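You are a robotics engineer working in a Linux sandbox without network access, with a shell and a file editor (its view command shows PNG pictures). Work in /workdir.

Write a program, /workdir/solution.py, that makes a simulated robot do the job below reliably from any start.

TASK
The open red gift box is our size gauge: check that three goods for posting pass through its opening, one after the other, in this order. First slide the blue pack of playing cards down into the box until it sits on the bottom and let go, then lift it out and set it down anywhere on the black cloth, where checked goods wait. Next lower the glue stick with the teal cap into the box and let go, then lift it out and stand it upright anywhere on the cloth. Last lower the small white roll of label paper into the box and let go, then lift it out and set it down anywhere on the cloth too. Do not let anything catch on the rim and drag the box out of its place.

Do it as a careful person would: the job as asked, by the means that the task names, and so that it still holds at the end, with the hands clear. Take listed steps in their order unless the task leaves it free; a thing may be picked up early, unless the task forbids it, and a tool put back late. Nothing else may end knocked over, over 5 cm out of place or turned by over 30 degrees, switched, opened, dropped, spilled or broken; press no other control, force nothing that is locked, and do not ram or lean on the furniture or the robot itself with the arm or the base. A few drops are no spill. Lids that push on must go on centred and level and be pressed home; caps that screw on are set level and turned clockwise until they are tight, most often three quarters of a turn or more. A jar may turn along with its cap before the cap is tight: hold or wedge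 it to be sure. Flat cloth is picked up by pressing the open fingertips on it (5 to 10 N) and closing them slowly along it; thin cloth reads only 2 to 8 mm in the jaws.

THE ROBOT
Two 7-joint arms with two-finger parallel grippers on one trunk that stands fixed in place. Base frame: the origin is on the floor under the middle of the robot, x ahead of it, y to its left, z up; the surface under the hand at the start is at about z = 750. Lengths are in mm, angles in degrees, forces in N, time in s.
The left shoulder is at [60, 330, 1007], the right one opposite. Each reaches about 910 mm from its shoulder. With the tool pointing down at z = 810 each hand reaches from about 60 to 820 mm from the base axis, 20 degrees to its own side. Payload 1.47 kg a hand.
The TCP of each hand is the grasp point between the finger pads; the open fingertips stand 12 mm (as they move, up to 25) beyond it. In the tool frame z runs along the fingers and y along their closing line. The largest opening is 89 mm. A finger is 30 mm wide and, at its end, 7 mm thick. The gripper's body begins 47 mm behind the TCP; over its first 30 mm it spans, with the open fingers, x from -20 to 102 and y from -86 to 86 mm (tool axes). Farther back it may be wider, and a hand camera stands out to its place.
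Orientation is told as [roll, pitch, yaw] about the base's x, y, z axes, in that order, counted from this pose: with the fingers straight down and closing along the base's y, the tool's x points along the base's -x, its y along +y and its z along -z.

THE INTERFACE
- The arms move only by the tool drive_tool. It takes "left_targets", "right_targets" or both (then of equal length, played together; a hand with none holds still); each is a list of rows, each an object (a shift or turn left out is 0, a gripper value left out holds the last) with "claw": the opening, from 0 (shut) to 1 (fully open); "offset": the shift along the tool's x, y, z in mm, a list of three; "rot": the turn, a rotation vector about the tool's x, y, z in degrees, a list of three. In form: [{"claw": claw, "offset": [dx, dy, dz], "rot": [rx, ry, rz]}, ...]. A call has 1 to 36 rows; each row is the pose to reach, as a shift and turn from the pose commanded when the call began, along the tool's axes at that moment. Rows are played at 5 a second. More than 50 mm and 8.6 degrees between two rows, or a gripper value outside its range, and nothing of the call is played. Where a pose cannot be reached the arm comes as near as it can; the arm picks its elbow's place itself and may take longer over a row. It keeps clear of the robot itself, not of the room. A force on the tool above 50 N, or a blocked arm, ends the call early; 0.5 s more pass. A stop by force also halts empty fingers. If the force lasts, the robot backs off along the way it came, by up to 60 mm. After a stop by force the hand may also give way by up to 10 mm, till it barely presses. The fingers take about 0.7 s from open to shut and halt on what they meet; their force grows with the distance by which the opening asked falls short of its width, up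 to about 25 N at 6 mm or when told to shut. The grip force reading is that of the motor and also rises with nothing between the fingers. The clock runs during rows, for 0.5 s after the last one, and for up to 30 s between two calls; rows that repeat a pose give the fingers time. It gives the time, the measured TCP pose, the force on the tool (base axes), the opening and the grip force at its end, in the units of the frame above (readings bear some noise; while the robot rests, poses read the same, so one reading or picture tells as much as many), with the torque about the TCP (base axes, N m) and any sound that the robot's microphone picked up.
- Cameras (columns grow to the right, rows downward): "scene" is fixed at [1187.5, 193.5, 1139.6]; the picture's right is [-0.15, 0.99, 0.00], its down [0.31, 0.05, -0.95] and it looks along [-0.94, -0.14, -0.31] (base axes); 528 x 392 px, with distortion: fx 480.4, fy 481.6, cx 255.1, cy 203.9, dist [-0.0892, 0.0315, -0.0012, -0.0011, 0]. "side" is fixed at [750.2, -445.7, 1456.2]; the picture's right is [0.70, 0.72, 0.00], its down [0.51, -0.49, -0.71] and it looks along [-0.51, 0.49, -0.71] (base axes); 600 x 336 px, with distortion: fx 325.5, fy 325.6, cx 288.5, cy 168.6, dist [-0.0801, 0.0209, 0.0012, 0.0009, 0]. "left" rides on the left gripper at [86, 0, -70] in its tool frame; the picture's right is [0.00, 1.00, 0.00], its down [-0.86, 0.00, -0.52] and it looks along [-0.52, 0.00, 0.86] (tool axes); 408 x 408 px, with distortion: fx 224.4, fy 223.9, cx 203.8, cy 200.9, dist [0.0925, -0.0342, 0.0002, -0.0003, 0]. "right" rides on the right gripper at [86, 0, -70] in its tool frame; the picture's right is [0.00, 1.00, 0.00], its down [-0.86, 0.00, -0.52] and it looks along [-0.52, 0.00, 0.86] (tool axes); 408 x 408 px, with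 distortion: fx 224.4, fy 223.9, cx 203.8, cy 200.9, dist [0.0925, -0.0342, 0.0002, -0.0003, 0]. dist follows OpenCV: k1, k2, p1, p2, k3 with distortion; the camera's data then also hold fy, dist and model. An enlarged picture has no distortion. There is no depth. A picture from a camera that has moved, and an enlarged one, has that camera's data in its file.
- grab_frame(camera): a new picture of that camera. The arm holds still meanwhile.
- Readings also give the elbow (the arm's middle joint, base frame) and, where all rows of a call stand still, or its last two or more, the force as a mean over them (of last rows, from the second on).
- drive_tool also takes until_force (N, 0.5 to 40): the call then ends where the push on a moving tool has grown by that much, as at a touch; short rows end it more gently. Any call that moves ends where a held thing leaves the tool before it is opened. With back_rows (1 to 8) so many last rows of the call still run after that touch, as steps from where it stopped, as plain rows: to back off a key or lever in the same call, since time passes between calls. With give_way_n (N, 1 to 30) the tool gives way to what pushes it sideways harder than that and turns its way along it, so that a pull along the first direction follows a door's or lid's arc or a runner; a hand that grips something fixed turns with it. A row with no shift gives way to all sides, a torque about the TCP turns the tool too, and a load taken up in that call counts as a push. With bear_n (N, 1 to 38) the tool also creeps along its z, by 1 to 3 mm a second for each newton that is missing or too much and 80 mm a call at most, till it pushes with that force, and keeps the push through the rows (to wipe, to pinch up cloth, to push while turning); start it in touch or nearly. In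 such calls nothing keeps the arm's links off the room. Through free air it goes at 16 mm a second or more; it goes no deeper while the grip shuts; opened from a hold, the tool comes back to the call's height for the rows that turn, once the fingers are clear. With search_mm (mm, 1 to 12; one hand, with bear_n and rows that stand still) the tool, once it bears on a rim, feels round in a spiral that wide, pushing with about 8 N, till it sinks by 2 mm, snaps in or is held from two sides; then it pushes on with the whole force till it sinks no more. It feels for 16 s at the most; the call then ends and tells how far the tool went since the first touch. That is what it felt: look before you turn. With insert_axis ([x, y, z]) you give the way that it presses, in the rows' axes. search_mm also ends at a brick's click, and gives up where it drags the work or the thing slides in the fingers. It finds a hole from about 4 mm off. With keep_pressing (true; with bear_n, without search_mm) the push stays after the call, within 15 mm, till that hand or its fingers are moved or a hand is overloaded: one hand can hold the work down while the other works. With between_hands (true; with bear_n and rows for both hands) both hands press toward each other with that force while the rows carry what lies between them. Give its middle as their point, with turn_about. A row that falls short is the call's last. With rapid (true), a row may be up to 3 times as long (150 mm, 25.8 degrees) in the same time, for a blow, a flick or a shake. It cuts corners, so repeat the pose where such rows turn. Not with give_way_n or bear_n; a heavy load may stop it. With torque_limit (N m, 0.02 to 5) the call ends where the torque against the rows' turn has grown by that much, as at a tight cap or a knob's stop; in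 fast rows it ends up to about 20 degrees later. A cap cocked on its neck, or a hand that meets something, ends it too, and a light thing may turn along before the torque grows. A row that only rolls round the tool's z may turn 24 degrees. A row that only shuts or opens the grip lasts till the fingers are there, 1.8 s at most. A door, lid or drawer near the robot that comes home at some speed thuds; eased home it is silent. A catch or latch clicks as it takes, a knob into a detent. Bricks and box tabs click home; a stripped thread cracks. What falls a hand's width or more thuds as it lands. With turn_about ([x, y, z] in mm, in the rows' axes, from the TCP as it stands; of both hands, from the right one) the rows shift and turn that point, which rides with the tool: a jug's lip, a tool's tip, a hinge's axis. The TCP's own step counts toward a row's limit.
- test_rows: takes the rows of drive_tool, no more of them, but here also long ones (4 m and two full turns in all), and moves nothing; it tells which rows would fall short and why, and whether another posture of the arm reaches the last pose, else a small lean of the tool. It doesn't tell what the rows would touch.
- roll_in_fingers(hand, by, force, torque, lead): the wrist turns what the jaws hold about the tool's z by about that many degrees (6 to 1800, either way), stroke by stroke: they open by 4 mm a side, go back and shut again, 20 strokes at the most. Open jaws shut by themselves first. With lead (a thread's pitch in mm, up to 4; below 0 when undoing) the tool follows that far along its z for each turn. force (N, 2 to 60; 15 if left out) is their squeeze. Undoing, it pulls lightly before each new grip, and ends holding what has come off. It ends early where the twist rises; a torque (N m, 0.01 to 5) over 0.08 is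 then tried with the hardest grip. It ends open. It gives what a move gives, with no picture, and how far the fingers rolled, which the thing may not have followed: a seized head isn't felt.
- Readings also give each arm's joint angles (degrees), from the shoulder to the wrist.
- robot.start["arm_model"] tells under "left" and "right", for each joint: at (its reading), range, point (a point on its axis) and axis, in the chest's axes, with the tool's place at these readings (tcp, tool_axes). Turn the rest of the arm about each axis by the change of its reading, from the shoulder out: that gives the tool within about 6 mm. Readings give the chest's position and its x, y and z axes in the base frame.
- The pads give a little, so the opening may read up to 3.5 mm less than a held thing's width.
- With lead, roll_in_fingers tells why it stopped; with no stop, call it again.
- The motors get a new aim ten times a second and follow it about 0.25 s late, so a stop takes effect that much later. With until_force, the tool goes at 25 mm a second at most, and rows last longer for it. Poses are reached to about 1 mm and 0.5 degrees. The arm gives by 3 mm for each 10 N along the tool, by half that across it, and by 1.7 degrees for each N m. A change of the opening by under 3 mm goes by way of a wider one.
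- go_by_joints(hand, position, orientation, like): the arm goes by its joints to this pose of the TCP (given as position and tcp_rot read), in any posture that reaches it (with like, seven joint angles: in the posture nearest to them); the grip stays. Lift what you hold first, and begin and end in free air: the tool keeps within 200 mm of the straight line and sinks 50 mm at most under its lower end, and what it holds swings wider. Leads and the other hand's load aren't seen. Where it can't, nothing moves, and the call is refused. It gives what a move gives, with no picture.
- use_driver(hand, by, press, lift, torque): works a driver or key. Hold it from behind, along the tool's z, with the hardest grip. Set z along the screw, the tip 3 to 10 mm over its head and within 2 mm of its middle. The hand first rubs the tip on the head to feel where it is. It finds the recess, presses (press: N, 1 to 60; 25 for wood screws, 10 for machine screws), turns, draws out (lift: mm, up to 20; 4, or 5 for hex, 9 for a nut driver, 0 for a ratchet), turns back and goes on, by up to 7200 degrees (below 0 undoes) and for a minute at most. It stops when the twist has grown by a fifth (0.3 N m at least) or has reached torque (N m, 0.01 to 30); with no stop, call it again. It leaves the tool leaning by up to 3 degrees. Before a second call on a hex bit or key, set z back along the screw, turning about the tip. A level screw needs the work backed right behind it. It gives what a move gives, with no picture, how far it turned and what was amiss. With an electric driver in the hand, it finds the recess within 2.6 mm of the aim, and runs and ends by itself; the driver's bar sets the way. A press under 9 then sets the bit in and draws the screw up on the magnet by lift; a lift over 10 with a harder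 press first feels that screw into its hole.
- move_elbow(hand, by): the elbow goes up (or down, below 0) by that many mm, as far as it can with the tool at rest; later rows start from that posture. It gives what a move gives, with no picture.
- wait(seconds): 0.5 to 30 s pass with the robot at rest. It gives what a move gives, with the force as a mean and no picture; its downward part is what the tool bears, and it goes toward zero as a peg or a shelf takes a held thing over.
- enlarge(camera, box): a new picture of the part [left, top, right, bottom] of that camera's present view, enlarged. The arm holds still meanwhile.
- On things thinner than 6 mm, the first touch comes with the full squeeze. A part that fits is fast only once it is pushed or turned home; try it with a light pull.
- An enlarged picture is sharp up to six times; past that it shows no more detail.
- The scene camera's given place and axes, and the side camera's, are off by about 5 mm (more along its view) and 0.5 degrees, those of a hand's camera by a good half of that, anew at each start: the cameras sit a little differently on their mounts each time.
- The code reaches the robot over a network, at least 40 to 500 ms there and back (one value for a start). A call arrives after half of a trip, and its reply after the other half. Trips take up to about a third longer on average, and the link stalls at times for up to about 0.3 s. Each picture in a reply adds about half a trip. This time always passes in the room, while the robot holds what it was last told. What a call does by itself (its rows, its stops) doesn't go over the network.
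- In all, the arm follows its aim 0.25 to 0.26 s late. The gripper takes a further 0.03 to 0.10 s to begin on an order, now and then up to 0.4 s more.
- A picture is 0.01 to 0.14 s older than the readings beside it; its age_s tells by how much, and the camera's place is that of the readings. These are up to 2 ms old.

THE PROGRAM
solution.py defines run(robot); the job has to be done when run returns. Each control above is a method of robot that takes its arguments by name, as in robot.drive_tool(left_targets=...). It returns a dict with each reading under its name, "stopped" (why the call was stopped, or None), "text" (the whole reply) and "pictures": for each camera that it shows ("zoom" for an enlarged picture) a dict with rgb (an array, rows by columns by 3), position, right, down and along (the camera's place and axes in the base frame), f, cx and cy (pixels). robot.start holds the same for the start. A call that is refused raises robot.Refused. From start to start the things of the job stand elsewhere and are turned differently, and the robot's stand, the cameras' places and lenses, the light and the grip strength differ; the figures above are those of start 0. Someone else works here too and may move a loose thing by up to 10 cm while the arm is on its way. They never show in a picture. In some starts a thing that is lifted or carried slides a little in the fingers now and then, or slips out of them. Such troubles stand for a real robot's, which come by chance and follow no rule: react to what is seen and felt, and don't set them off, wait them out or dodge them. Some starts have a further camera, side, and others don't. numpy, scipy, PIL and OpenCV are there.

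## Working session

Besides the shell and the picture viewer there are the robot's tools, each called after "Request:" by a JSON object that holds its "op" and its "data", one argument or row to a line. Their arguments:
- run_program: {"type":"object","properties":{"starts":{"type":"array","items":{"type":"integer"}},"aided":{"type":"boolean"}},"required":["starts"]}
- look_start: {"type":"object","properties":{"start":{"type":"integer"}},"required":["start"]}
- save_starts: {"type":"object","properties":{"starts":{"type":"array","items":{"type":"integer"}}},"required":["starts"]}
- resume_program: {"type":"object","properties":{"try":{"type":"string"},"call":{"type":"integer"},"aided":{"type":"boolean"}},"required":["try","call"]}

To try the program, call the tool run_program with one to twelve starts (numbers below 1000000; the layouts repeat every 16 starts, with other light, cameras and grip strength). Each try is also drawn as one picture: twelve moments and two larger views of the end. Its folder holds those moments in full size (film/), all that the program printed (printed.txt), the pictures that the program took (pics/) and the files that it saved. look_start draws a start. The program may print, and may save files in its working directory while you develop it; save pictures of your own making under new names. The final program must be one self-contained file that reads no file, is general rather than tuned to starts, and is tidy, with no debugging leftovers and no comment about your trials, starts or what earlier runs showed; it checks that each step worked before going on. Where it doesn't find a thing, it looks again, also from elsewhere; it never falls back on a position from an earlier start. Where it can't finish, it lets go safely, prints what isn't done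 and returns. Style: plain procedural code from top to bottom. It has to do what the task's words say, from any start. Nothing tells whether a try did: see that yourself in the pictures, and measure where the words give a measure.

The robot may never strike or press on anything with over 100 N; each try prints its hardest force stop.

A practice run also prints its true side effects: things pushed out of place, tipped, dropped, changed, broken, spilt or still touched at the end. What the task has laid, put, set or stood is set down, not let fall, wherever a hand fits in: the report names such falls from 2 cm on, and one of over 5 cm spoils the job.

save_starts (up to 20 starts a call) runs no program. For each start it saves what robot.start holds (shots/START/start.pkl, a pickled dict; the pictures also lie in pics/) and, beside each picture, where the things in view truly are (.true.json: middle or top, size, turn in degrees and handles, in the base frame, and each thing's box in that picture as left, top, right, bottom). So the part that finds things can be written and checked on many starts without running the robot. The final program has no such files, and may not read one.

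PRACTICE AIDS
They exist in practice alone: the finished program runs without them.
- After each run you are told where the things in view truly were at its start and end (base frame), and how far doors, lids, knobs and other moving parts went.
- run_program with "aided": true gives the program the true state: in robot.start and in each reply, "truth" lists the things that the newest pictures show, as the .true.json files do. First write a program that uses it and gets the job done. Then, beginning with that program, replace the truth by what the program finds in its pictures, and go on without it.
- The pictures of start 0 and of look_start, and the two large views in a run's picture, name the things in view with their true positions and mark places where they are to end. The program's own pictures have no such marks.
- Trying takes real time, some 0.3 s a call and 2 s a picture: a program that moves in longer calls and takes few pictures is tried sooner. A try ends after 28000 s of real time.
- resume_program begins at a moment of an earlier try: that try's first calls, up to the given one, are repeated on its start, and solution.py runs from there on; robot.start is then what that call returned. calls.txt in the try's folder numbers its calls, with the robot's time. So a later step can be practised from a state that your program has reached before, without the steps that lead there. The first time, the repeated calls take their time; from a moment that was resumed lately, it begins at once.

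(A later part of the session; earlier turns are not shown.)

View /workdir/out/a.png

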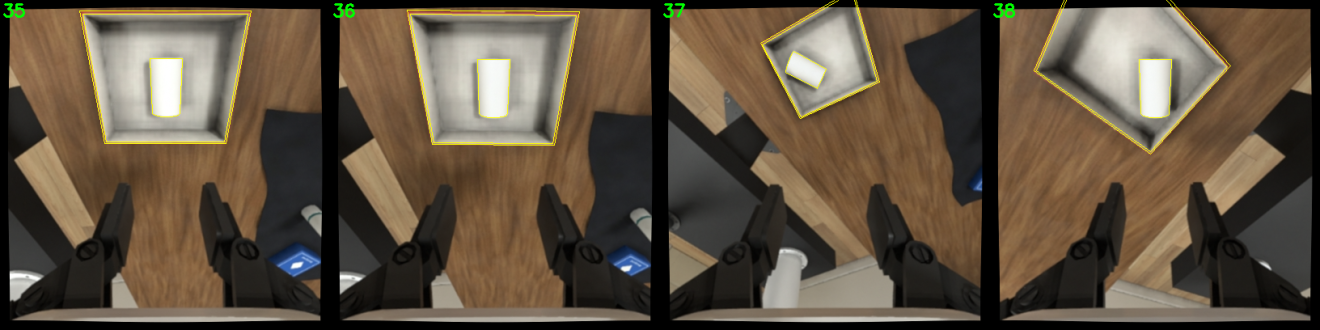

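```bash
cd /workdir && wc -l src/*.py && cat build.sh && cat src/a_head.py src/c_motion.py
```

```text
  127 src/a_head.py
  274 src/b_vision.py
  179 src/c_motion.py
  260 src/d_world.py
  226 src/e_plan.py
  235 src/f_job.py
  127 src/z_dev.py
 1428 total
cd /workdir; cat src/[a-f]_*.py > solution.py; if [ "$1" = dev ]; then sed "s/^#FAULTS/$2/" src/z_dev.py >> solution.py; fi; python3 -m py_compile solution.py
"""Pass the cards, the glue stick and the label roll through the gift box, then onto the cloth."""
from itertools import product

import cv2
import numpy as np
from scipy import ndimage
from scipy.optimize import least_squares, minimize
from scipy.spatial.transform import Rotation

TABLE = 750.0
FLOOR = TABLE + 4.0
RIM = TABLE + 42.0
HANDS = ("right", "left")
SHOULDER = {"right": np.array([60.0, -330.0]), "left": np.array([60.0, 330.0])}
PARKING = {"right": np.array([280.0, -560.0, 1040.0]), "left": np.array([280.0, 560.0, 1040.0])}
PARKED_JOINTS = [-46.0, -25.0, 0.0, 130.0, 0.0, 75.0, 0.0]
REACH = (230.0, 685.0)
FULL_OPEN = 89.0
GOODS = ("cards", "glue", "roll")
WORDS = {"cards": "the pack of cards", "glue": "the glue stick", "roll": "the label roll", "box": "the gift box"}


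# ---------------------------------------------------------------- geometry

def turn(axes, angles):
    return Rotation.from_euler(axes, angles, degrees=True).as_matrix()


def tool_axes(yaw, tilt=0.0):
    """Tool axes for a heading and a tilt about the closing line; a tilt above 0 raises the camera's side."""
    return turn("ZY", [yaw, tilt]) @ np.diag([-1.0, 1.0, -1.0])


def heading(v):
    return float(np.degrees(np.arctan2(v[1], v[0])))


def unit(angle):
    return np.array([np.cos(np.radians(angle)), np.sin(np.radians(angle)), 0.0])


def wrap(angle, period=360.0):
    return (angle + period / 2) % period - period / 2


def apart(a, b):
    return float(np.linalg.norm(np.asarray(a)[:2] - np.asarray(b)[:2]))


def at_height(p, z):
    return np.array([p[0], p[1], z], float)


def tip_length(opening):
    """How far the fingertips stand beyond the TCP: they advance on an arc as they shut."""
    return float(np.sqrt(55.0 ** 2 - (opening / 2 - 9.0) ** 2) - 30.0)


def block(xs, ys, zs):
    return np.array([[x, y, z] for x in xs for y in ys for z in zs], float)


def barrel(*rings):
    return np.array([radius * unit(a) + [0, 0, z] for radius, z in rings for a in range(0, 360, 18)])


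# Convex parts of each thing about its middle, with the colour that each part shows.
PARTS = {
    "cards": [("blue", block((-33, 33), (-46, 46), (-9.5, 9.5)))],
    "glue": [("label", barrel((12, -48.5), (12, -35))), ("print", barrel((12, -35), (12, -30))),
             ("label", barrel((12, -30), (12, 9))), ("teal", barrel((12.3, 9), (12.3, 43), (9, 47), (3, 48.5)))],
    "roll": [("paper", barrel((15.5, -26), (15.5, 26)))],
    "box": [("red", block((-65.5, 65.5), (-55.5, 55.5), (-21, 21))), ("lining", block((-63.5, 63.5), (-53.5, 53.5), (21,)))],
}
CORNERS = {name: np.vstack([points for _, points in parts]) for name, parts in PARTS.items()}
SIZES = {"cards": (66.0, 92.0, 19.0), "glue": (24.7, 24.7, 97.0), "roll": (31.0, 31.0, 52.0)}
# The ways each thing can rest, the usual one first: its axes, and the turn after which it looks the same.
RESTS = {
    "cards": {"flat": (np.eye(3), 180), "side": (turn("y", 90), 180), "end": (turn("x", 90), 180)},
    "glue": {"upright": (np.eye(3), 0), "lying": (turn("y", 90), 360)},
    "roll": {"lying": (turn("y", 90), 180), "upright": (np.eye(3), 0)},
    "box": {"flat": (np.eye(3), 180)},
}
# First guesses at how a fallen good leans on the box, as turns from lying flat.
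LEANS = {"cards": [(30, 0), (60, 0), (0, 25), (0, 60)], "glue": [(-60, 0), (-25, 0), (25, 0), (60, 0)], "roll": [(35, 0)]}


def resting(name, rest, xy, yaw, ground, lean=(0.0, 0.0)):
    """A thing that rests at a place, level or leaning, as a record with its middle and axes."""
    axes = turn("ZYX", [yaw, *lean]) @ RESTS[name][rest][0]
    return {"name": name, "rest": rest, "yaw": float(yaw), "ground": ground, "lean": tuple(lean),
            "at": at_height(xy, ground - (CORNERS[name] @ axes[2]).min()), "axes": axes}


def corners(thing):
    return CORNERS[thing["name"]] @ thing["axes"].T + thing["at"]


def footprint(thing):
    """Points a few mm apart round the thing's outline, seen from above."""
    hull = cv2.convexHull(corners(thing)[:, :2].astype(np.float32))[:, 0].astype(float)
    return outline(hull)


def outline(polygon):
    return np.vstack([np.linspace(a, b, int(apart(a, b) / 4) + 2) for a, b in zip(polygon, np.roll(polygon, -1, axis=0))])


def box_opening(box):
    return np.array([[62, 52, 21], [-62, 52, 21], [-62, -52, 21], [62, -52, 21]]) @ box["axes"].T + box["at"]


def beyond_wall(points, box):
    """How far each point lies outside the box's walls, seen from above; below 0 inside."""
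    local = (np.asarray(points)[..., :2] - box["at"][:2]) @ box["axes"][:2, :2]
    return (np.abs(local) - [64, 54]).max(axis=-1)


def over_wall(thing, box):
    """How far a thing reaches across a wall of the box; below 0 if it is all inside or all outside."""
    beyond = beyond_wall(footprint(thing), box)
    return min(beyond.max(), -beyond.min())


def ground_at(p, box):
    return FLOOR if box is not None and beyond_wall(p, box) < 0 else TABLE


# ---------------------------------------------------------------- moving

class Setback(Exception):
    """A step did not work out; the job looks again and tries anew."""


def other(hand):
    return "left" if hand == "right" else "right"


def tool_pose(state, hand):
    now = state["now"]
    return np.array(now[hand + "_position"], float), turn("xyz", now[hand + "_tcp_rot"]) @ tool_axes(0)


def yaw_and_tilt(axes):
    return heading(axes[:, 1]) - 90, float(np.degrees(np.arctan2(axes[2, 0], -axes[2, 2])))


def opening_of(state, hand):
    return float(state["now"][hand + "_gripper_width"])


def bearing(hand, p):
    return heading(np.asarray(p)[:2] - SHOULDER[hand])


def wrist_turn(hand, p, yaw):
    """The hand's turn against its arm, 0 to 360; the last joint has its ends at both ends of that span."""
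    return (yaw - bearing(hand, p)) % 360


def present_twist(state, hand):
    """The hand's present turn against its arm. Near the ends of the span, the last joint tells which end it is."""
    here, axes = tool_pose(state, hand)
    by_joint = 180 + np.sign(SHOULDER[hand][1]) * state["now"][hand + "_joint angles"][6]
    return by_joint + wrap(wrist_turn(hand, here, yaw_and_tilt(axes)[0]) - by_joint)


def reaches(hand, p, yaw=None, tilt=0.0):
    """Whether the arm works well at this place and, if a heading is given, with the hand turned so."""
    if not (REACH[0] <= apart(p, SHOULDER[hand]) <= REACH[1] and apart(p, SHOULDER[other(hand)]) > 260 and p[0] > 170):
        return False
    if yaw is None:
        return True
    wrist = at_height(p, 0) - 270 * tool_axes(yaw, tilt)[:, 2]
    return abs(wrist_turn(hand, wrist, yaw) - 180) < 165 - abs(tilt) / 2 and reaches(hand, wrist)


def arc(hand, a, b, share):
    """A point on the way from a to b, which curves round the shoulder."""
    radius = (1 - share) * apart(a, SHOULDER[hand]) + share * apart(b, SHOULDER[hand])
    angle = (1 - share) * bearing(hand, a) + share * bearing(hand, b)
    return at_height(SHOULDER[hand], (1 - share) * a[2] + share * b[2]) + radius * unit(angle)


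def way_round(hand, a, b):
    return np.array([arc(hand, a, b, share)[:2] for share in np.linspace(0, 1, 25)])


def drive(state, hand, rows, **options):
    """Play rows, and notice when a held thing is gone afterwards."""
    state["now"] = state["robot"].drive_tool(**{hand + "_targets": rows}, **options)
    held, stopped = state["held"], state["now"]["stopped"]
    if held and held["hand"] == hand and opening_of(state, hand) < held["width"] - 12:
        state["held"] = None
        tcp, axes = tool_pose(state, hand)
        fallen = resting(held["name"], held["rest"], tcp, heading(axes @ held["axes"][:, 1]) - 90, TABLE)
        state["things"][held["name"]] = dict(fallen, unsure=True)
        set_fingers(state, hand, held["width"] + 6)
        raise Setback(WORDS[held["name"]] + " slipped out of the fingers")
    return stopped


def move(state, hand, goal, yaw=None, tilt=0.0, opening=None, pace=46.0, touch=None):
    """Go to a pose at up to pace mm a row. With touch, stop at that force; tells whether it was stopped."""
    start, axes = tool_pose(state, hand)
    yaw0, tilt0 = yaw_and_tilt(axes)
    yaw = yaw0 if yaw is None else yaw
    swing = wrist_turn(hand, goal, yaw) - present_twist(state, hand) + bearing(hand, goal) - bearing(hand, start)
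    if abs(wrap(yaw - yaw0)) < 8 and apart(start, goal) < 30:
        swing = wrap(yaw - yaw0)
    length = 16 * max(np.linalg.norm(arc(hand, start, goal, s + 1 / 16) - arc(hand, start, goal, s)) for s in (0, 15 / 16))
    count = max(1, int(np.ceil(max(length / pace, np.hypot(swing, tilt - tilt0) / 8.0))))
    speeds = np.ones(count) if touch else np.r_[1 / 3, 2 / 3, np.ones(max(count - 2, 0)), 0.6, 0.3, 0.1, 0.0]
    shares = np.cumsum(speeds) / speeds.sum()
    for part in np.array_split(shares, int(np.ceil(len(shares) / 36))):
        here, axes = tool_pose(state, hand)
        rows = []
        for share in part:
            wanted = tool_axes(yaw0 + swing * share, tilt0 + (tilt - tilt0) * share)
            row = {"offset": (axes.T @ (arc(hand, start, goal, share) - here)).tolist(),
                   "rot": Rotation.from_matrix(axes.T @ wanted).as_rotvec(degrees=True).tolist()}
            if opening is not None:
                row["claw"] = min(1.0, opening / FULL_OPEN)
            rows.append(row)
        stopped = drive(state, hand, rows, **({"until_force": touch} if touch else {}))
        if stopped and touch:
            return True
        if stopped:
            raise Setback("the arm was stopped on its way: " + stopped)
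    here, axes = tool_pose(state, hand)
    if np.linalg.norm(here - goal) > 12 or abs(wrap(yaw_and_tilt(axes)[0] - yaw)) > 6:
        state["cramped"].add(hand)
        raise Setback("the " + hand + " arm fell short of a pose")
    return False


def move_exactly(state, hand, goal, yaw, tilt=0.0):
    for _ in range(3):
        here, axes = tool_pose(state, hand)
        if np.linalg.norm(here - goal) < 1.2 and abs(wrap(yaw_and_tilt(axes)[0] - yaw)) < 0.7:
            return
        move(state, hand, goal, yaw, tilt)


def rise(state, hand, z):
    here, axes = tool_pose(state, hand)
    if here[2] < z - 3:
        move(state, hand, at_height(here, z), *yaw_and_tilt(axes), pace=30.0)


def mend_posture(state, hand):
    """Left to itself an arm lets its elbow wander or its wrist fold over, until a joint is at the end of its range."""
    robot, joints = state["robot"], state["now"][hand + "_joint angles"]
    if hand in state["cramped"] or joints[5] < 0 or max(abs(joints[0]), abs(joints[2])) > 110:
        rise(state, hand, TABLE + 260)
        state["cramped"].discard(hand)
        try:
            state["now"] = robot.go_by_joints(hand=hand, position=PARKING[hand].tolist(), like=PARKED_JOINTS,
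                                              orientation=[0.0, 0.0, wrap(bearing(hand, PARKING[hand]) + 180)])
        except robot.Refused as refusal:
            print("The", hand, "arm keeps its posture:", refusal)
    elif abs(np.sin(np.radians(joints[1:3])).prod()) > 0.25:
        state["now"] = robot.move_elbow(hand=hand, by=300)


def set_fingers(state, hand, opening):
    drive(state, hand, [{"claw": min(1.0, opening / FULL_OPEN)}] * 2)


def passing_height(state, hand, goal, tilt):
    """The lowest TCP height at which the hand passes over all along its way, even if its load slides."""
    here, axes = tool_pose(state, hand)
    way = way_round(hand, here, goal)
    tilts = np.linspace(yaw_and_tilt(axes)[1], tilt, 7)
    points, held = obstacles(state), state["held"]
    near = np.linalg.norm(points[:, None, :2] - way, axis=2).min(axis=1) < (85 if np.abs(tilts).max() < 15 else 200)
    top = max([TABLE + (20 if held else 97)] + points[near, 2].tolist())
    depth = max(part[3] for each in tilts for part in hand_parts(25.0, each, held))
    # A load can slide by as much as it stands above the fingertips.
    slide = tip_length(held["width"]) - corners(held)[:, 2].min() if held else 0.0
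    return top + depth + max(20.0, min(slide, 50.0) + 5)


def travel(state, hand, goal, yaw, tilt=0.0, opening=None):
    """Up, across and down to a pose in free air, with the other arm out of the way. A load stays at passing height."""
    if state["active"] != hand:
        park(state, other(hand))
        state["active"] = hand
    if not state["held"]:
        rise(state, hand, TABLE + 140)
        mend_posture(state, hand)
    safe = passing_height(state, hand, goal, tilt)
    rise(state, hand, safe)
    move(state, hand, at_height(goal, max(goal[2], safe)), yaw, tilt, opening, pace=36.0 if state["held"] else 46.0)
    if goal[2] < safe - 3 and not state["held"]:
        move(state, hand, goal, yaw, tilt)


def park(state, hand):
    spot = PARKING[hand]
    if np.linalg.norm(tool_pose(state, hand)[0] - spot) > 30:
        rise(state, hand, TABLE + 210)
        mend_posture(state, hand)
        move(state, hand, spot, bearing(hand, spot) + np.clip(present_twist(state, hand), 70, 290))
        mend_posture(state, hand)
```

```bash
cd /workdir && cat src/d_world.py
```

```text
# ---------------------------------------------------------------- what is where

CELL = 5.0
GRID = np.stack(np.meshgrid(np.arange(100, 1000, CELL), np.arange(-800, 800, CELL), indexing="ij"), axis=-1)
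UNSEEN, WOOD, DARK, CLUTTER, BEHIND = range(5)


def cell_of(p):
    index = np.round((np.asarray(p)[..., :2] - GRID[0, 0]) / CELL).astype(int)
    return tuple(np.moveaxis(np.clip(index, 0, np.array(GRID.shape[:2]) - 1), -1, 0))


def carried(held, view):
    """The held thing as it stands in the room."""
    return dict(held, at=view["tcp"] + view["tool"] @ held["at"], axes=view["tool"] @ held["axes"])


def map_surface(state, view, shapes):
    """Enter in the table's map what this view shows as bare wood, dark cloth or something else."""
    kinds = np.where(view["dark"], DARK, np.where(view["wood"], WOOD, CLUTTER)).astype(np.uint8)
    kinds = cv2.medianBlur(kinds, 5)
    kinds[silhouette(view, shapes, 8)] = BEHIND
    kinds[~view["open"]] = UNSEEN
    points = np.c_[GRID.reshape(-1, 2), np.full(GRID[..., 0].size, TABLE)]
    pixels = np.round(project(view, points)).astype(int)
    steep = np.linalg.norm(points[:, :2] - view["at"][:2], axis=1) < 1.4 * (view["at"][2] - TABLE)
    valid = steep & np.all((pixels >= 0) & (pixels < view["size"][::-1]), axis=1)
    seen = np.zeros(len(points), np.uint8)
    seen[valid] = kinds[pixels[valid, 1], pixels[valid, 0]]
    seen = seen.reshape(GRID.shape[:2])
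    fresh = (seen != UNSEEN) & ((seen != BEHIND) | (state["map"] == CLUTTER))
    state["map"][fresh] = seen[fresh]


def cloth_depth(state):
    """For each cell of the map, how far it lies inside the free part of the cloth."""
    dark = ndimage.binary_closing((state["map"] == DARK) & (GRID[..., 0] > 280))
    labels, count = ndimage.label(ndimage.binary_opening(dark, iterations=3))
    sizes = np.bincount(labels.ravel())[1:] * CELL ** 2
    if count == 0 or sizes.max() < 20000:
        return np.zeros(dark.shape)
    return ndimage.distance_transform_edt(labels == 1 + sizes.argmax()) * CELL


def plausible(thing, expected):
    """Whether a fit can be trusted; more is asked of a thing that turns up where it was not expected."""
    if expected:
        return thing["fill"] > 0.5 and thing["spill"] < 0.3 and thing["alone"] > 0.5
    if thing["name"] == "roll" and (thing["seen"] < 0.95 or thing["on_table"] < 0.6):
        return False
    in_range = min(apart(thing["at"], SHOULDER[hand]) for hand in HANDS) < REACH[1] + 40
    return in_range and thing["fill"] > 0.6 and thing["spill"] < 0.1 and thing["alone"] > 0.85 and thing["seen"] > 0.75


def recognise(state, view, name):
    """The thing in this view, or None. Its last known place is tried as well as all patches of its colour."""
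    known, box = state["things"].get(name), state["things"].get("box") if name != "box" else None
    options = [best_fit([view], name, pixel, box) for pixel in patches(view, name)]
    options = [thing for thing in options if thing["seen"] > 0.75]
    if known and judge(view, dict(known))["seen"] > (0.3 if name == "box" else 0.7):
        again = refine([view], resting(name, known["rest"], known["at"], known["yaw"], ground_at(known["at"], box)))
        if box is None or over_wall(again, box) < 6:
            options.append(dict(again, score=again["score"] * (1.15 if again["spill"] < 0.03 else 1.0)))
    distances = [apart(thing["at"], known["at"]) if known else np.inf for thing in options]
    options = [thing for thing, distance in zip(options, distances) if plausible(thing, distance < 160)
               and (distance < 250 or not known or known.get("lost"))]
    if name == "roll" and not options and known and box and (known["ground"] == FLOOR or known.get("unsure")):
        return roll_in_box(view, box)
    return max(options, key=lambda thing: thing["score"] * np.sum(thing["ray"] ** 2), default=None)


def discount_lining(view, box):
    """Keep the box's white lining from counting as label or paper; gives the pixels where it shows."""
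    lined = silhouette(view, [box_opening(box)] if box else [], 3)
    for colour in ("label", "paper"):
        view["rates"][colour][lined & (view["rates"]["teal"] < 0)] = 0
    return lined


def view_of(state, hand, picture):
    if hand not in state["tone"]:
        state["tone"][hand] = wood_tone(picture["rgb"])
    return read_picture(picture, state["tone"][hand], state["mount"].get(hand, np.zeros(3)),
                        *tool_pose(state, hand), opening_of(state, hand))


def fresh_view(state, hand):
    return view_of(state, hand, state["robot"].grab_frame(camera=hand)["pictures"][hand])


def take_in(state, view):
    """Update the things, the hold and the map from a hand camera's view; gives the names seen in it."""
    things, held = state["things"], state["held"]
    shapes, seen = [], set()
    lined = discount_lining(view, things.get("box"))
    if held:
        # Against the white lining, the glue stick shows too little of itself to tell a swing.
        on_white = lined[silhouette(view, [corners(carried(held, view))], 3)].any()
        measure_hold(held, view, may_swing=held["name"] == "cards" or not on_white)
        shapes.append(corners(carried(held, view)))
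        hide(view, silhouette(view, shapes, 5))
    for name in ("box",) + GOODS:
        if held and held["name"] == name:
            continue
        thing = recognise(state, view, name)
        if thing:
            things[name] = thing
            seen.add(name)
        if name in things:
            shapes.append(corners(things[name]))
            view["bare"] = view["bare"] | silhouette(view, shapes[-1:], 3)
        if thing and name == "box":
            discount_lining(view, thing)
        if thing and name == "glue":
            hide(view, silhouette(view, shapes[-1:], 3))
    map_surface(state, view, shapes)
    return seen


def look(state, hand):
    return take_in(state, fresh_view(state, hand))


def hard_to_see(thing):
    return thing["name"] == "roll" and thing["ground"] == FLOOR


def still_there(state, hand, thing):
    """A last glance between the fingers, in case someone has moved the thing meanwhile."""
    view = fresh_view(state, hand)
    discount_lining(view, state["things"]["box"])
    again = fit([view], lambda x: dict(thing, at=thing["at"] + [*x, 0]), [0, 0], [5, 5])
    return again["fill"] > 0.6 and apart(again["at"], thing["at"]) < 8


def measure_hold(held, view, may_swing):
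    """Follow how the held thing has slid or swung between the fingers; small differences are the camera's own."""
    if held["name"] == "roll" or held["rest"] == "lying":
        return
    down = view["tool"].T @ [0, 0, -1.0]
    pads = np.array([0, 0, tip_length(held["width"]) - 12])
    play = 12.0 if held["name"] == "cards" else 0.0

    def build(x):
        swing = turn("y", np.clip(x[3], -45, 45) if may_swing else 0.0)
        shift = x[0] * down + np.clip(x[1], -play, play) * np.cross([0, 1, 0], down) + [0, np.clip(x[2], -3, 3), 0]
        return carried(dict(held, at=pads + swing @ (held["at"] - pads) + shift, axes=swing @ held["axes"]), view)

    slide = max(np.arange(-21, SIZES[held["name"]][2] / 2 + 6, 3.0), key=lambda slide: agreement([view], build([slide, 0, 0, 0])))
    thing = max((fit([view], build, [slide, 0, 0, swing], [3, 3, 2, 5]) for swing in (0, -15, 15)), key=lambda t: t["score"])
    at, axes = view["tool"].T @ (thing["at"] - view["tcp"]) * [1, 0, 1], view["tool"].T @ thing["axes"]
    swung = np.degrees(Rotation.from_matrix(axes @ held["axes"].T).magnitude())
    if thing["fill"] < 0.6 or thing["score"] < 1.05 * agreement([view], carried(held, view)):
        return
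    if swung > (7 if held["name"] == "glue" else 3.5):
        held["axes"] = axes
    elif np.all(np.abs(at - held["at"]) < [3.5, 1, 6]):
        return
    held["at"] = at


def hover(state, hand, p, yaw, height=150.0, opening=None, slant=0.0):
    """Put the hand's camera nearly straight over a place, or slant mm short of that."""
    spot = at_height(p, TABLE + height) + (35 + 0.13 * height - slant) * unit(yaw)
    limit = REACH[1] + 10 - max(0.0, height - 150) * 0.3
    radius = np.clip(apart(spot, SHOULDER[hand]), REACH[0], limit)
    spot = at_height(SHOULDER[hand], spot[2]) + radius * unit(bearing(hand, spot))
    twist = np.clip(wrist_turn(hand, p, yaw) + bearing(hand, p) - bearing(hand, spot), 20, 340)
    travel(state, hand, spot, bearing(hand, spot) + twist, opening=opening)


def look_from_above(state, hand, *pose, **options):
    hover(state, hand, *pose, **options)
    return look(state, hand)


def may_lean(thing, box):
    """Whether a good is in or at the box in any other way than a hand puts it there."""
    as_put = apart(thing["at"], box["at"]) < 8 and thing["rest"] == next(iter(RESTS[thing["name"]])) and not any(thing["lean"])
    return thing["name"] != "roll" and beyond_wall(footprint(thing), box).min() < 20 and not as_put


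def study(state, hand, name):
    """One view does not tell how a fallen good leans, so fit it to views from three sides."""
    p, box, views = state["things"][name]["at"], state["things"]["box"], []
    for twist in (270, 180, 90) if present_twist(state, hand) > 180 else (90, 180, 270):
        hover(state, hand, p, bearing(hand, p) + twist, 165.0, FULL_OPEN, 50.0)
        views.append(fresh_view(state, hand))
        discount_lining(views[-1], box)
    fits = [best_fit(views, name, pixel, box) for pixel in patches(views[0], name)
            if apart(on_plane(views[0], pixel, RIM), p) < 100]
    state["things"][name]["unsure"] = True
    if not fits:
        raise Setback(WORDS[name] + " is not where it was a moment ago")
    state["things"][name] = max(fits, key=lambda thing: thing["score"])


def lookouts(state, likely):
    """Places from which to search the table: over the likely places first, from three sides, then everywhere."""
    hands = [state["held"]["hand"]] if state["held"] else sorted(HANDS, key=lambda hand: hand != state["active"])
    twists = sorted((90, 180, 270), key=lambda twist: abs(twist - present_twist(state, hands[0])))
    for twist, p in product(twists, likely):
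        hand = next((hand for hand in hands if apart(p, SHOULDER[hand]) < REACH[1] + 30), None)
        hand = hand or min(hands, key=lambda hand: apart(p, SHOULDER[hand]))
        yield hand, p, bearing(hand, p) + twist
    for hand in hands:
        inward = -np.sign(SHOULDER[hand][1])
        for angle, radius in ((45, 400), (40, 620), (5, 620), (5, 380), (-35, 380), (-25, 620)):
            yield hand, at_height(SHOULDER[hand], 0) + radius * unit(inward * angle), inward * angle + 180


def search(state, name):
    """Look for a thing where it was last, in the box if that is close by, and then all over the table."""
    known, box = state["things"].get(name), state["things"].get("box")
    likely = [known["at"]] if known else []
    if known and box and 40 < apart(known["at"], box["at"]) < 200:
        likely.append(box["at"])
    for count, (hand, p, yaw) in enumerate(lookouts(state, likely)):
        if known and count == 3:
            known["lost"] = True
        if name in look_from_above(state, hand, p, yaw, 260.0):
            return
    raise Setback(WORDS[name] + " is not to be found")


def survey_cloth(state):
    """Look at the cloth from above, searching for it first if need be; gives the names of the things seen."""
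    for hand, p, yaw in lookouts(state, []):
        if cloth_depth(state).any():
            break
        look_from_above(state, hand, p, yaw, 260.0)
    if not cloth_depth(state).any():
        raise Setback("the black cloth is not to be found")
    middle = GRID[cloth_depth(state) > 0].mean(axis=0)
    hand = state["held"]["hand"] if state["held"] else min(HANDS, key=lambda hand: apart(middle, SHOULDER[hand]))
    twist = 310 if present_twist(state, hand) > 180 else 50
    return look_from_above(state, hand, middle - [70, 0], bearing(hand, middle) + twist, 270.0)


def calibrate(state, hand, name):
    """Find how the hand's camera sits on its mount: seen from several sides, a thing must be at one place."""
    if reaches(hand, state["things"]["box"]["at"]):
        name = "box"
    first, second = (270, 90) if present_twist(state, hand) > 180 else (90, 270)
    terms, places = [np.c_[np.zeros((3, 2)), 0.15 * np.eye(3)]], [np.zeros(3)]
    for twist, slant in [(first, 0), (second, 0)] + [(second, 130)] * (name == "box"):
        p = state["things"][name]["at"]
        if name not in look_from_above(state, hand, p, bearing(hand, p) + twist, 165.0, FULL_OPEN, slant):
            search(state, name)
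            return
        ray = state["things"][name]["ray"]
        terms.append(np.c_[np.eye(2), np.c_[-np.eye(2), ray[:2] / ray[2]] @ tool_pose(state, hand)[1]])
        places.append(state["things"][name]["at"][:2])
    terms, places = np.vstack(terms), np.concatenate(places)
    solution = np.linalg.lstsq(terms, places, rcond=None)[0]
    if np.linalg.norm(solution[2:]) < 11 and np.abs(terms @ solution - places).max() < 3:
        state["mount"][hand] = solution[2:]
        state["things"][name]["at"][:2] = solution[:2]
```

```bash
cd /workdir && cat src/f_job.py
```

```text
# ---------------------------------------------------------------- taking and setting down

def differs(a, b, shift, twist):
    period = RESTS[a["name"]][a["rest"]][1]
    turned = period and abs(wrap(a["yaw"] - b["yaw"], period)) > twist
    return a["rest"] != b["rest"] or turned or apart(a["at"], b["at"]) > shift


def pick_up(state, name, grip):
    """Come down round the thing, if it is still there, and shut the fingers."""
    hand, yaw, tilt, thing = grip["hand"], grip["yaw"], grip["tilt"], state["things"][name]
    top = max(corners(thing)[:, 2].max(), RIM if apart(thing["at"], state["things"]["box"]["at"]) < 160 else TABLE)
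    travel(state, hand, at_height(grip["tcp"], TABLE + 150), yaw, tilt, grip["opening"])
    move_exactly(state, hand, at_height(grip["tcp"], top + 12 + hand_parts(grip["opening"], tilt)[0][3]), yaw, tilt)
    state["things"][name] = dict(thing, unsure=True)
    # A thing that a new look has found at the very place that a glance doubted needs no second glance.
    doubted, state["doubted"] = state["doubted"], None
    confirmed = doubted and doubted["name"] == name and not differs(doubted, thing, 5, 8)
    if not (confirmed or hard_to_see(thing) or still_there(state, hand, thing)):
        state["doubted"] = thing
        raise Setback(WORDS[name] + " is not where it was a moment ago")
    if move(state, hand, grip["tcp"], yaw, tilt, pace=5.0, touch=4.0):
        if tool_pose(state, hand)[0][2] > grip["tcp"][2] + 4:
            raise Setback("the fingers met something above " + WORDS[name])

    set_fingers(state, hand, 0.0)
    width = opening_of(state, hand)
    if not -4.5 < width - grip["width"] < 2:
        set_fingers(state, hand, grip["opening"])
        raise Setback("the fingers closed to %.0f mm on %s" % (width, WORDS[name]))
    hold = hold_from(thing, tool_pose(state, hand)[0], tool_axes(yaw, tilt))
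    state["held"] = dict(hold, hand=hand, width=width, rest=grip["rest"])


def nudge(state, hand, name):
    """Bring a thing that the fingers cannot get round into the open: push it off the rim, or draw it along."""
    thing = state["things"][name]
    leans = any(thing["lean"])
    plan = plan_push(state, hand, thing) if leans else plan_draw(state, hand, thing)
    if plan is None:
        return
    tcp, yaw, way = np.array(plan[1]), plan[2], np.array(plan[3])
    travel(state, hand, at_height(tcp, TABLE + 150), yaw, opening=0.0)
    move_exactly(state, hand, at_height(tcp, max(corners(thing)[:, 2].max(), RIM) + 12 + tip_length(0)), yaw)
    if not leans:
        move(state, hand, tcp - [0, 0, 5], yaw, pace=2.5, touch=2.0)
        shift = tool_pose(state, hand)[1].T @ way
        rows = [{"offset": (share * shift).tolist()} for share in np.r_[0, np.linspace(0, 1, 18), 1, 1]]
        drive(state, hand, rows, bear_n=3.0)
    elif not move(state, hand, tcp, yaw, pace=2.5, touch=2.0):
        move(state, hand, tcp + way, yaw, pace=2.0, touch=4.0)
    move(state, hand, tool_pose(state, hand)[0] + [0, 0, 8], yaw, pace=3.0)


def lower_to_touch(state, hand, xy, yaw, tilt, ground):
    """Lower the load gently until it bears. Tells whether it then stands on the ground, and not on something else."""
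    held = state["held"]
    tcp = landing(held, xy, yaw, ground)
    move_exactly(state, hand, at_height(tcp, tool_pose(state, hand)[0][2]), yaw, tilt)
    for height, pace, force in ((RIM - ground + 6, 5.0, 3.0), (6.0, 5.0, 3.0), (-15.0, 1.5, 2.5)):
        if tool_pose(state, hand)[0][2] > tcp[2] + height and move(state, hand, tcp + [0, 0, height], yaw, tilt, pace=pace, touch=force):
            break
    else:
        return False
    if tool_pose(state, hand)[0][2] - tcp[2] > 14:
        look(state, hand)
    return tool_pose(state, hand)[0][2] - landing(held, xy, yaw, ground)[2] <= 14


def let_go(state, hand, ground, play=7.0):
    held, (tcp, axes) = state["held"], tool_pose(state, hand)
    state["held"] = None
    set_fingers(state, hand, held["width"] + 2 * play)
    direction = axes @ held["axes"] @ RESTS[held["name"]][held["rest"]][0].T
    placed = resting(held["name"], held["rest"], tcp + axes @ held["at"], heading(direction[:, 0]), ground)
    state["things"][held["name"]] = dict(placed, unsure=True)
    if opening_of(state, hand) < held["width"] + 4:
        set_fingers(state, hand, held["width"] + 2 * play)
    rise(state, hand, TABLE + 150)


def set_down(state, hand, goal):
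    """Carry the held thing to the goal, check the place and the hold from above it, lower the thing and let go."""
    held, bumps = state["held"], 0
    for _ in range(6):
        place = plan_landing(state, hand, held, goal)
        if place is None:
            raise Setback("there is no room for " + WORDS[held["name"]])
        xy, yaw, ground, box = place["xy"], place["yaw"], place["ground"], state["things"]["box"]
        tilt = levelling_tilt(held)
        travel(state, hand, landing(held, xy, yaw, ground + 40), yaw, tilt)
        seen = look(state, hand)
        if goal == "box":
            if "box" not in seen:
                search(state, "box")
            if "box" not in seen or differs(state["things"]["box"], box, 8, 4):
                continue
            xy, yaw = state["things"]["box"]["at"][:2], yaw + wrap(state["things"]["box"]["yaw"] - box["yaw"], 180)
        elif goal == "cloth" and cloth_depth(state)[cell_of(xy)] < 25:
            continue
        tcp = landing(held, xy, yaw, ground)
        if abs(levelling_tilt(held) - tilt) > 1 or clearance(obstacles(state), tcp, yaw, tilt, held["width"] + 12, held) < 1:
            continue
        if lower_to_touch(state, hand, xy, yaw, tilt, ground):
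            let_go(state, hand, ground, 7.0 if goal == "box" else 10.0)
            return
        bumps += 1
        if bumps == 2:
            break
    raise Setback(WORDS[held["name"]] + " could not be lowered into its place")


def put_away_safely(state):
    """Set down whatever is held, on a free place or else right where it is, and lift the hands clear."""
    if state["held"]:
        hand = state["held"]["hand"]
        try:
            set_down(state, hand, "table")
        except Setback:
            if state["held"]:
                here, axes = tool_pose(state, hand)
                move(state, hand, at_height(here, TABLE), *yaw_and_tilt(axes), pace=4.0, touch=3.0)
                let_go(state, hand, TABLE)
    for hand in HANDS:
        rise(state, hand, TABLE + 150)


def rests_at(state, name, goal):
    thing = state["things"][name]
    if goal == "box":
        return beyond_wall(footprint(thing), state["things"]["box"]).max() < 3 and thing["ground"] == FLOOR
    if goal == "cloth":
        on_cloth = ndimage.binary_fill_holes(cloth_depth(state) > 0)[cell_of(footprint(thing))].all()
        return bool(on_cloth) and (name != "glue" or thing["rest"] == "upright")
    return True


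def transfer(state, name, goal):
    """One try at moving a thing towards the goal. Tells whether it was set down there and is seen to rest there."""
    things = state["things"]
    for needed in ("box", name):
        if things[needed].get("unsure"):
            search(state, needed)
    plan = plan_transfer(state, name, goal)
    hand = plan["hand"] if plan else min(HANDS, key=lambda hand: apart(things[name]["at"], SHOULDER[hand]))
    if hand not in state["mount"]:
        calibrate(state, hand, name)
        return False

    before, box = things[name], things["box"]
    yaw = plan["yaw"] if plan else bearing(hand, before["at"]) + 180
    seen = look_from_above(state, hand, before["at"], yaw, opening=plan["opening"] if plan else FULL_OPEN)
    if name not in seen and (not hard_to_see(before) or "box" not in seen or differs(things["box"], box, 8, 4)):
        search(state, name)
        return False
    if may_lean(things[name], things["box"]):
        study(state, hand, name)
    plan = plan_transfer(state, name, goal)
    if apart(things[name]["at"], before["at"]) > 45 or (plan and plan["hand"] != hand):
        return False
    if plan is None:
        things[name]["unsure"] = True
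        nudge(state, hand, name)
        raise Setback("the fingers had no room round " + WORDS[name])

    pick_up(state, name, plan)
    state["trodden"].append(before["at"][:2])
    set_down(state, hand, plan["target"])
    if name not in look_from_above(state, hand, things[name]["at"], yaw_and_tilt(tool_pose(state, hand)[1])[0]):
        search(state, name)
    return plan["target"] == goal and rests_at(state, name, goal)


def bring(state, name, goal):
    """Bring a thing to the box or the cloth, through whatever setbacks, unless the same one keeps coming."""
    setbacks = []
    for _ in range(20):
        try:
            put_away_safely(state)
            if transfer(state, name, goal):
                return
        except Setback as setback:
            print("Setback:", setback)
            setbacks.append(str(setback))
            if setbacks.count(str(setback)) == 5:
                break
    raise Setback(WORDS[name] + " could not be brought to the " + goal)


def astray(state):
    """The goods that a fresh look does not show resting on the cloth."""
    seen = survey_cloth(state)
    for name in GOODS:
        if name not in seen:
            search(state, name)
    return [name for name in GOODS if not rests_at(state, name, "cloth")]


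# ---------------------------------------------------------------- the job

def run(robot):
    state = {"robot": robot, "now": robot.start, "things": {}, "held": None, "active": None, "mount": {}, "tone": {},
             "map": np.full(GRID.shape[:2], UNSEEN, np.uint8), "trodden": [], "doubted": None, "cramped": set()}
    steps, checked = [(name, goal) for name in GOODS for goal in ("box", "cloth")], False
    try:
        for hand in HANDS:
            take_in(state, view_of(state, hand, robot.start["pictures"][hand]))
        survey_cloth(state)
        for name in ("box",) + GOODS:
            if name not in state["things"]:
                search(state, name)
            state["trodden"].append(state["things"][name]["at"][:2])
        for _ in range(3):
            while steps:
                bring(state, *steps[0])
                steps.pop(0)
            steps = [(name, "cloth") for name in astray(state)]
            checked = not steps
            if checked:
                break
    except (Setback, robot.Refused) as trouble:
        print("Giving up:", trouble)
    try:
        put_away_safely(state)
        for hand in HANDS:
            rise(state, hand, TABLE + 220)
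    except (Setback, robot.Refused) as trouble:
        print("Not done: lifting the hands clear;", trouble)
    for name, goal in steps:
        print("Not done: bringing", WORDS[name], "to the", goal)
    if checked:
        print("All three goods have passed through the box and wait on the cloth.")
    elif not steps:
        print("Not done: the last check of the cloth")
```

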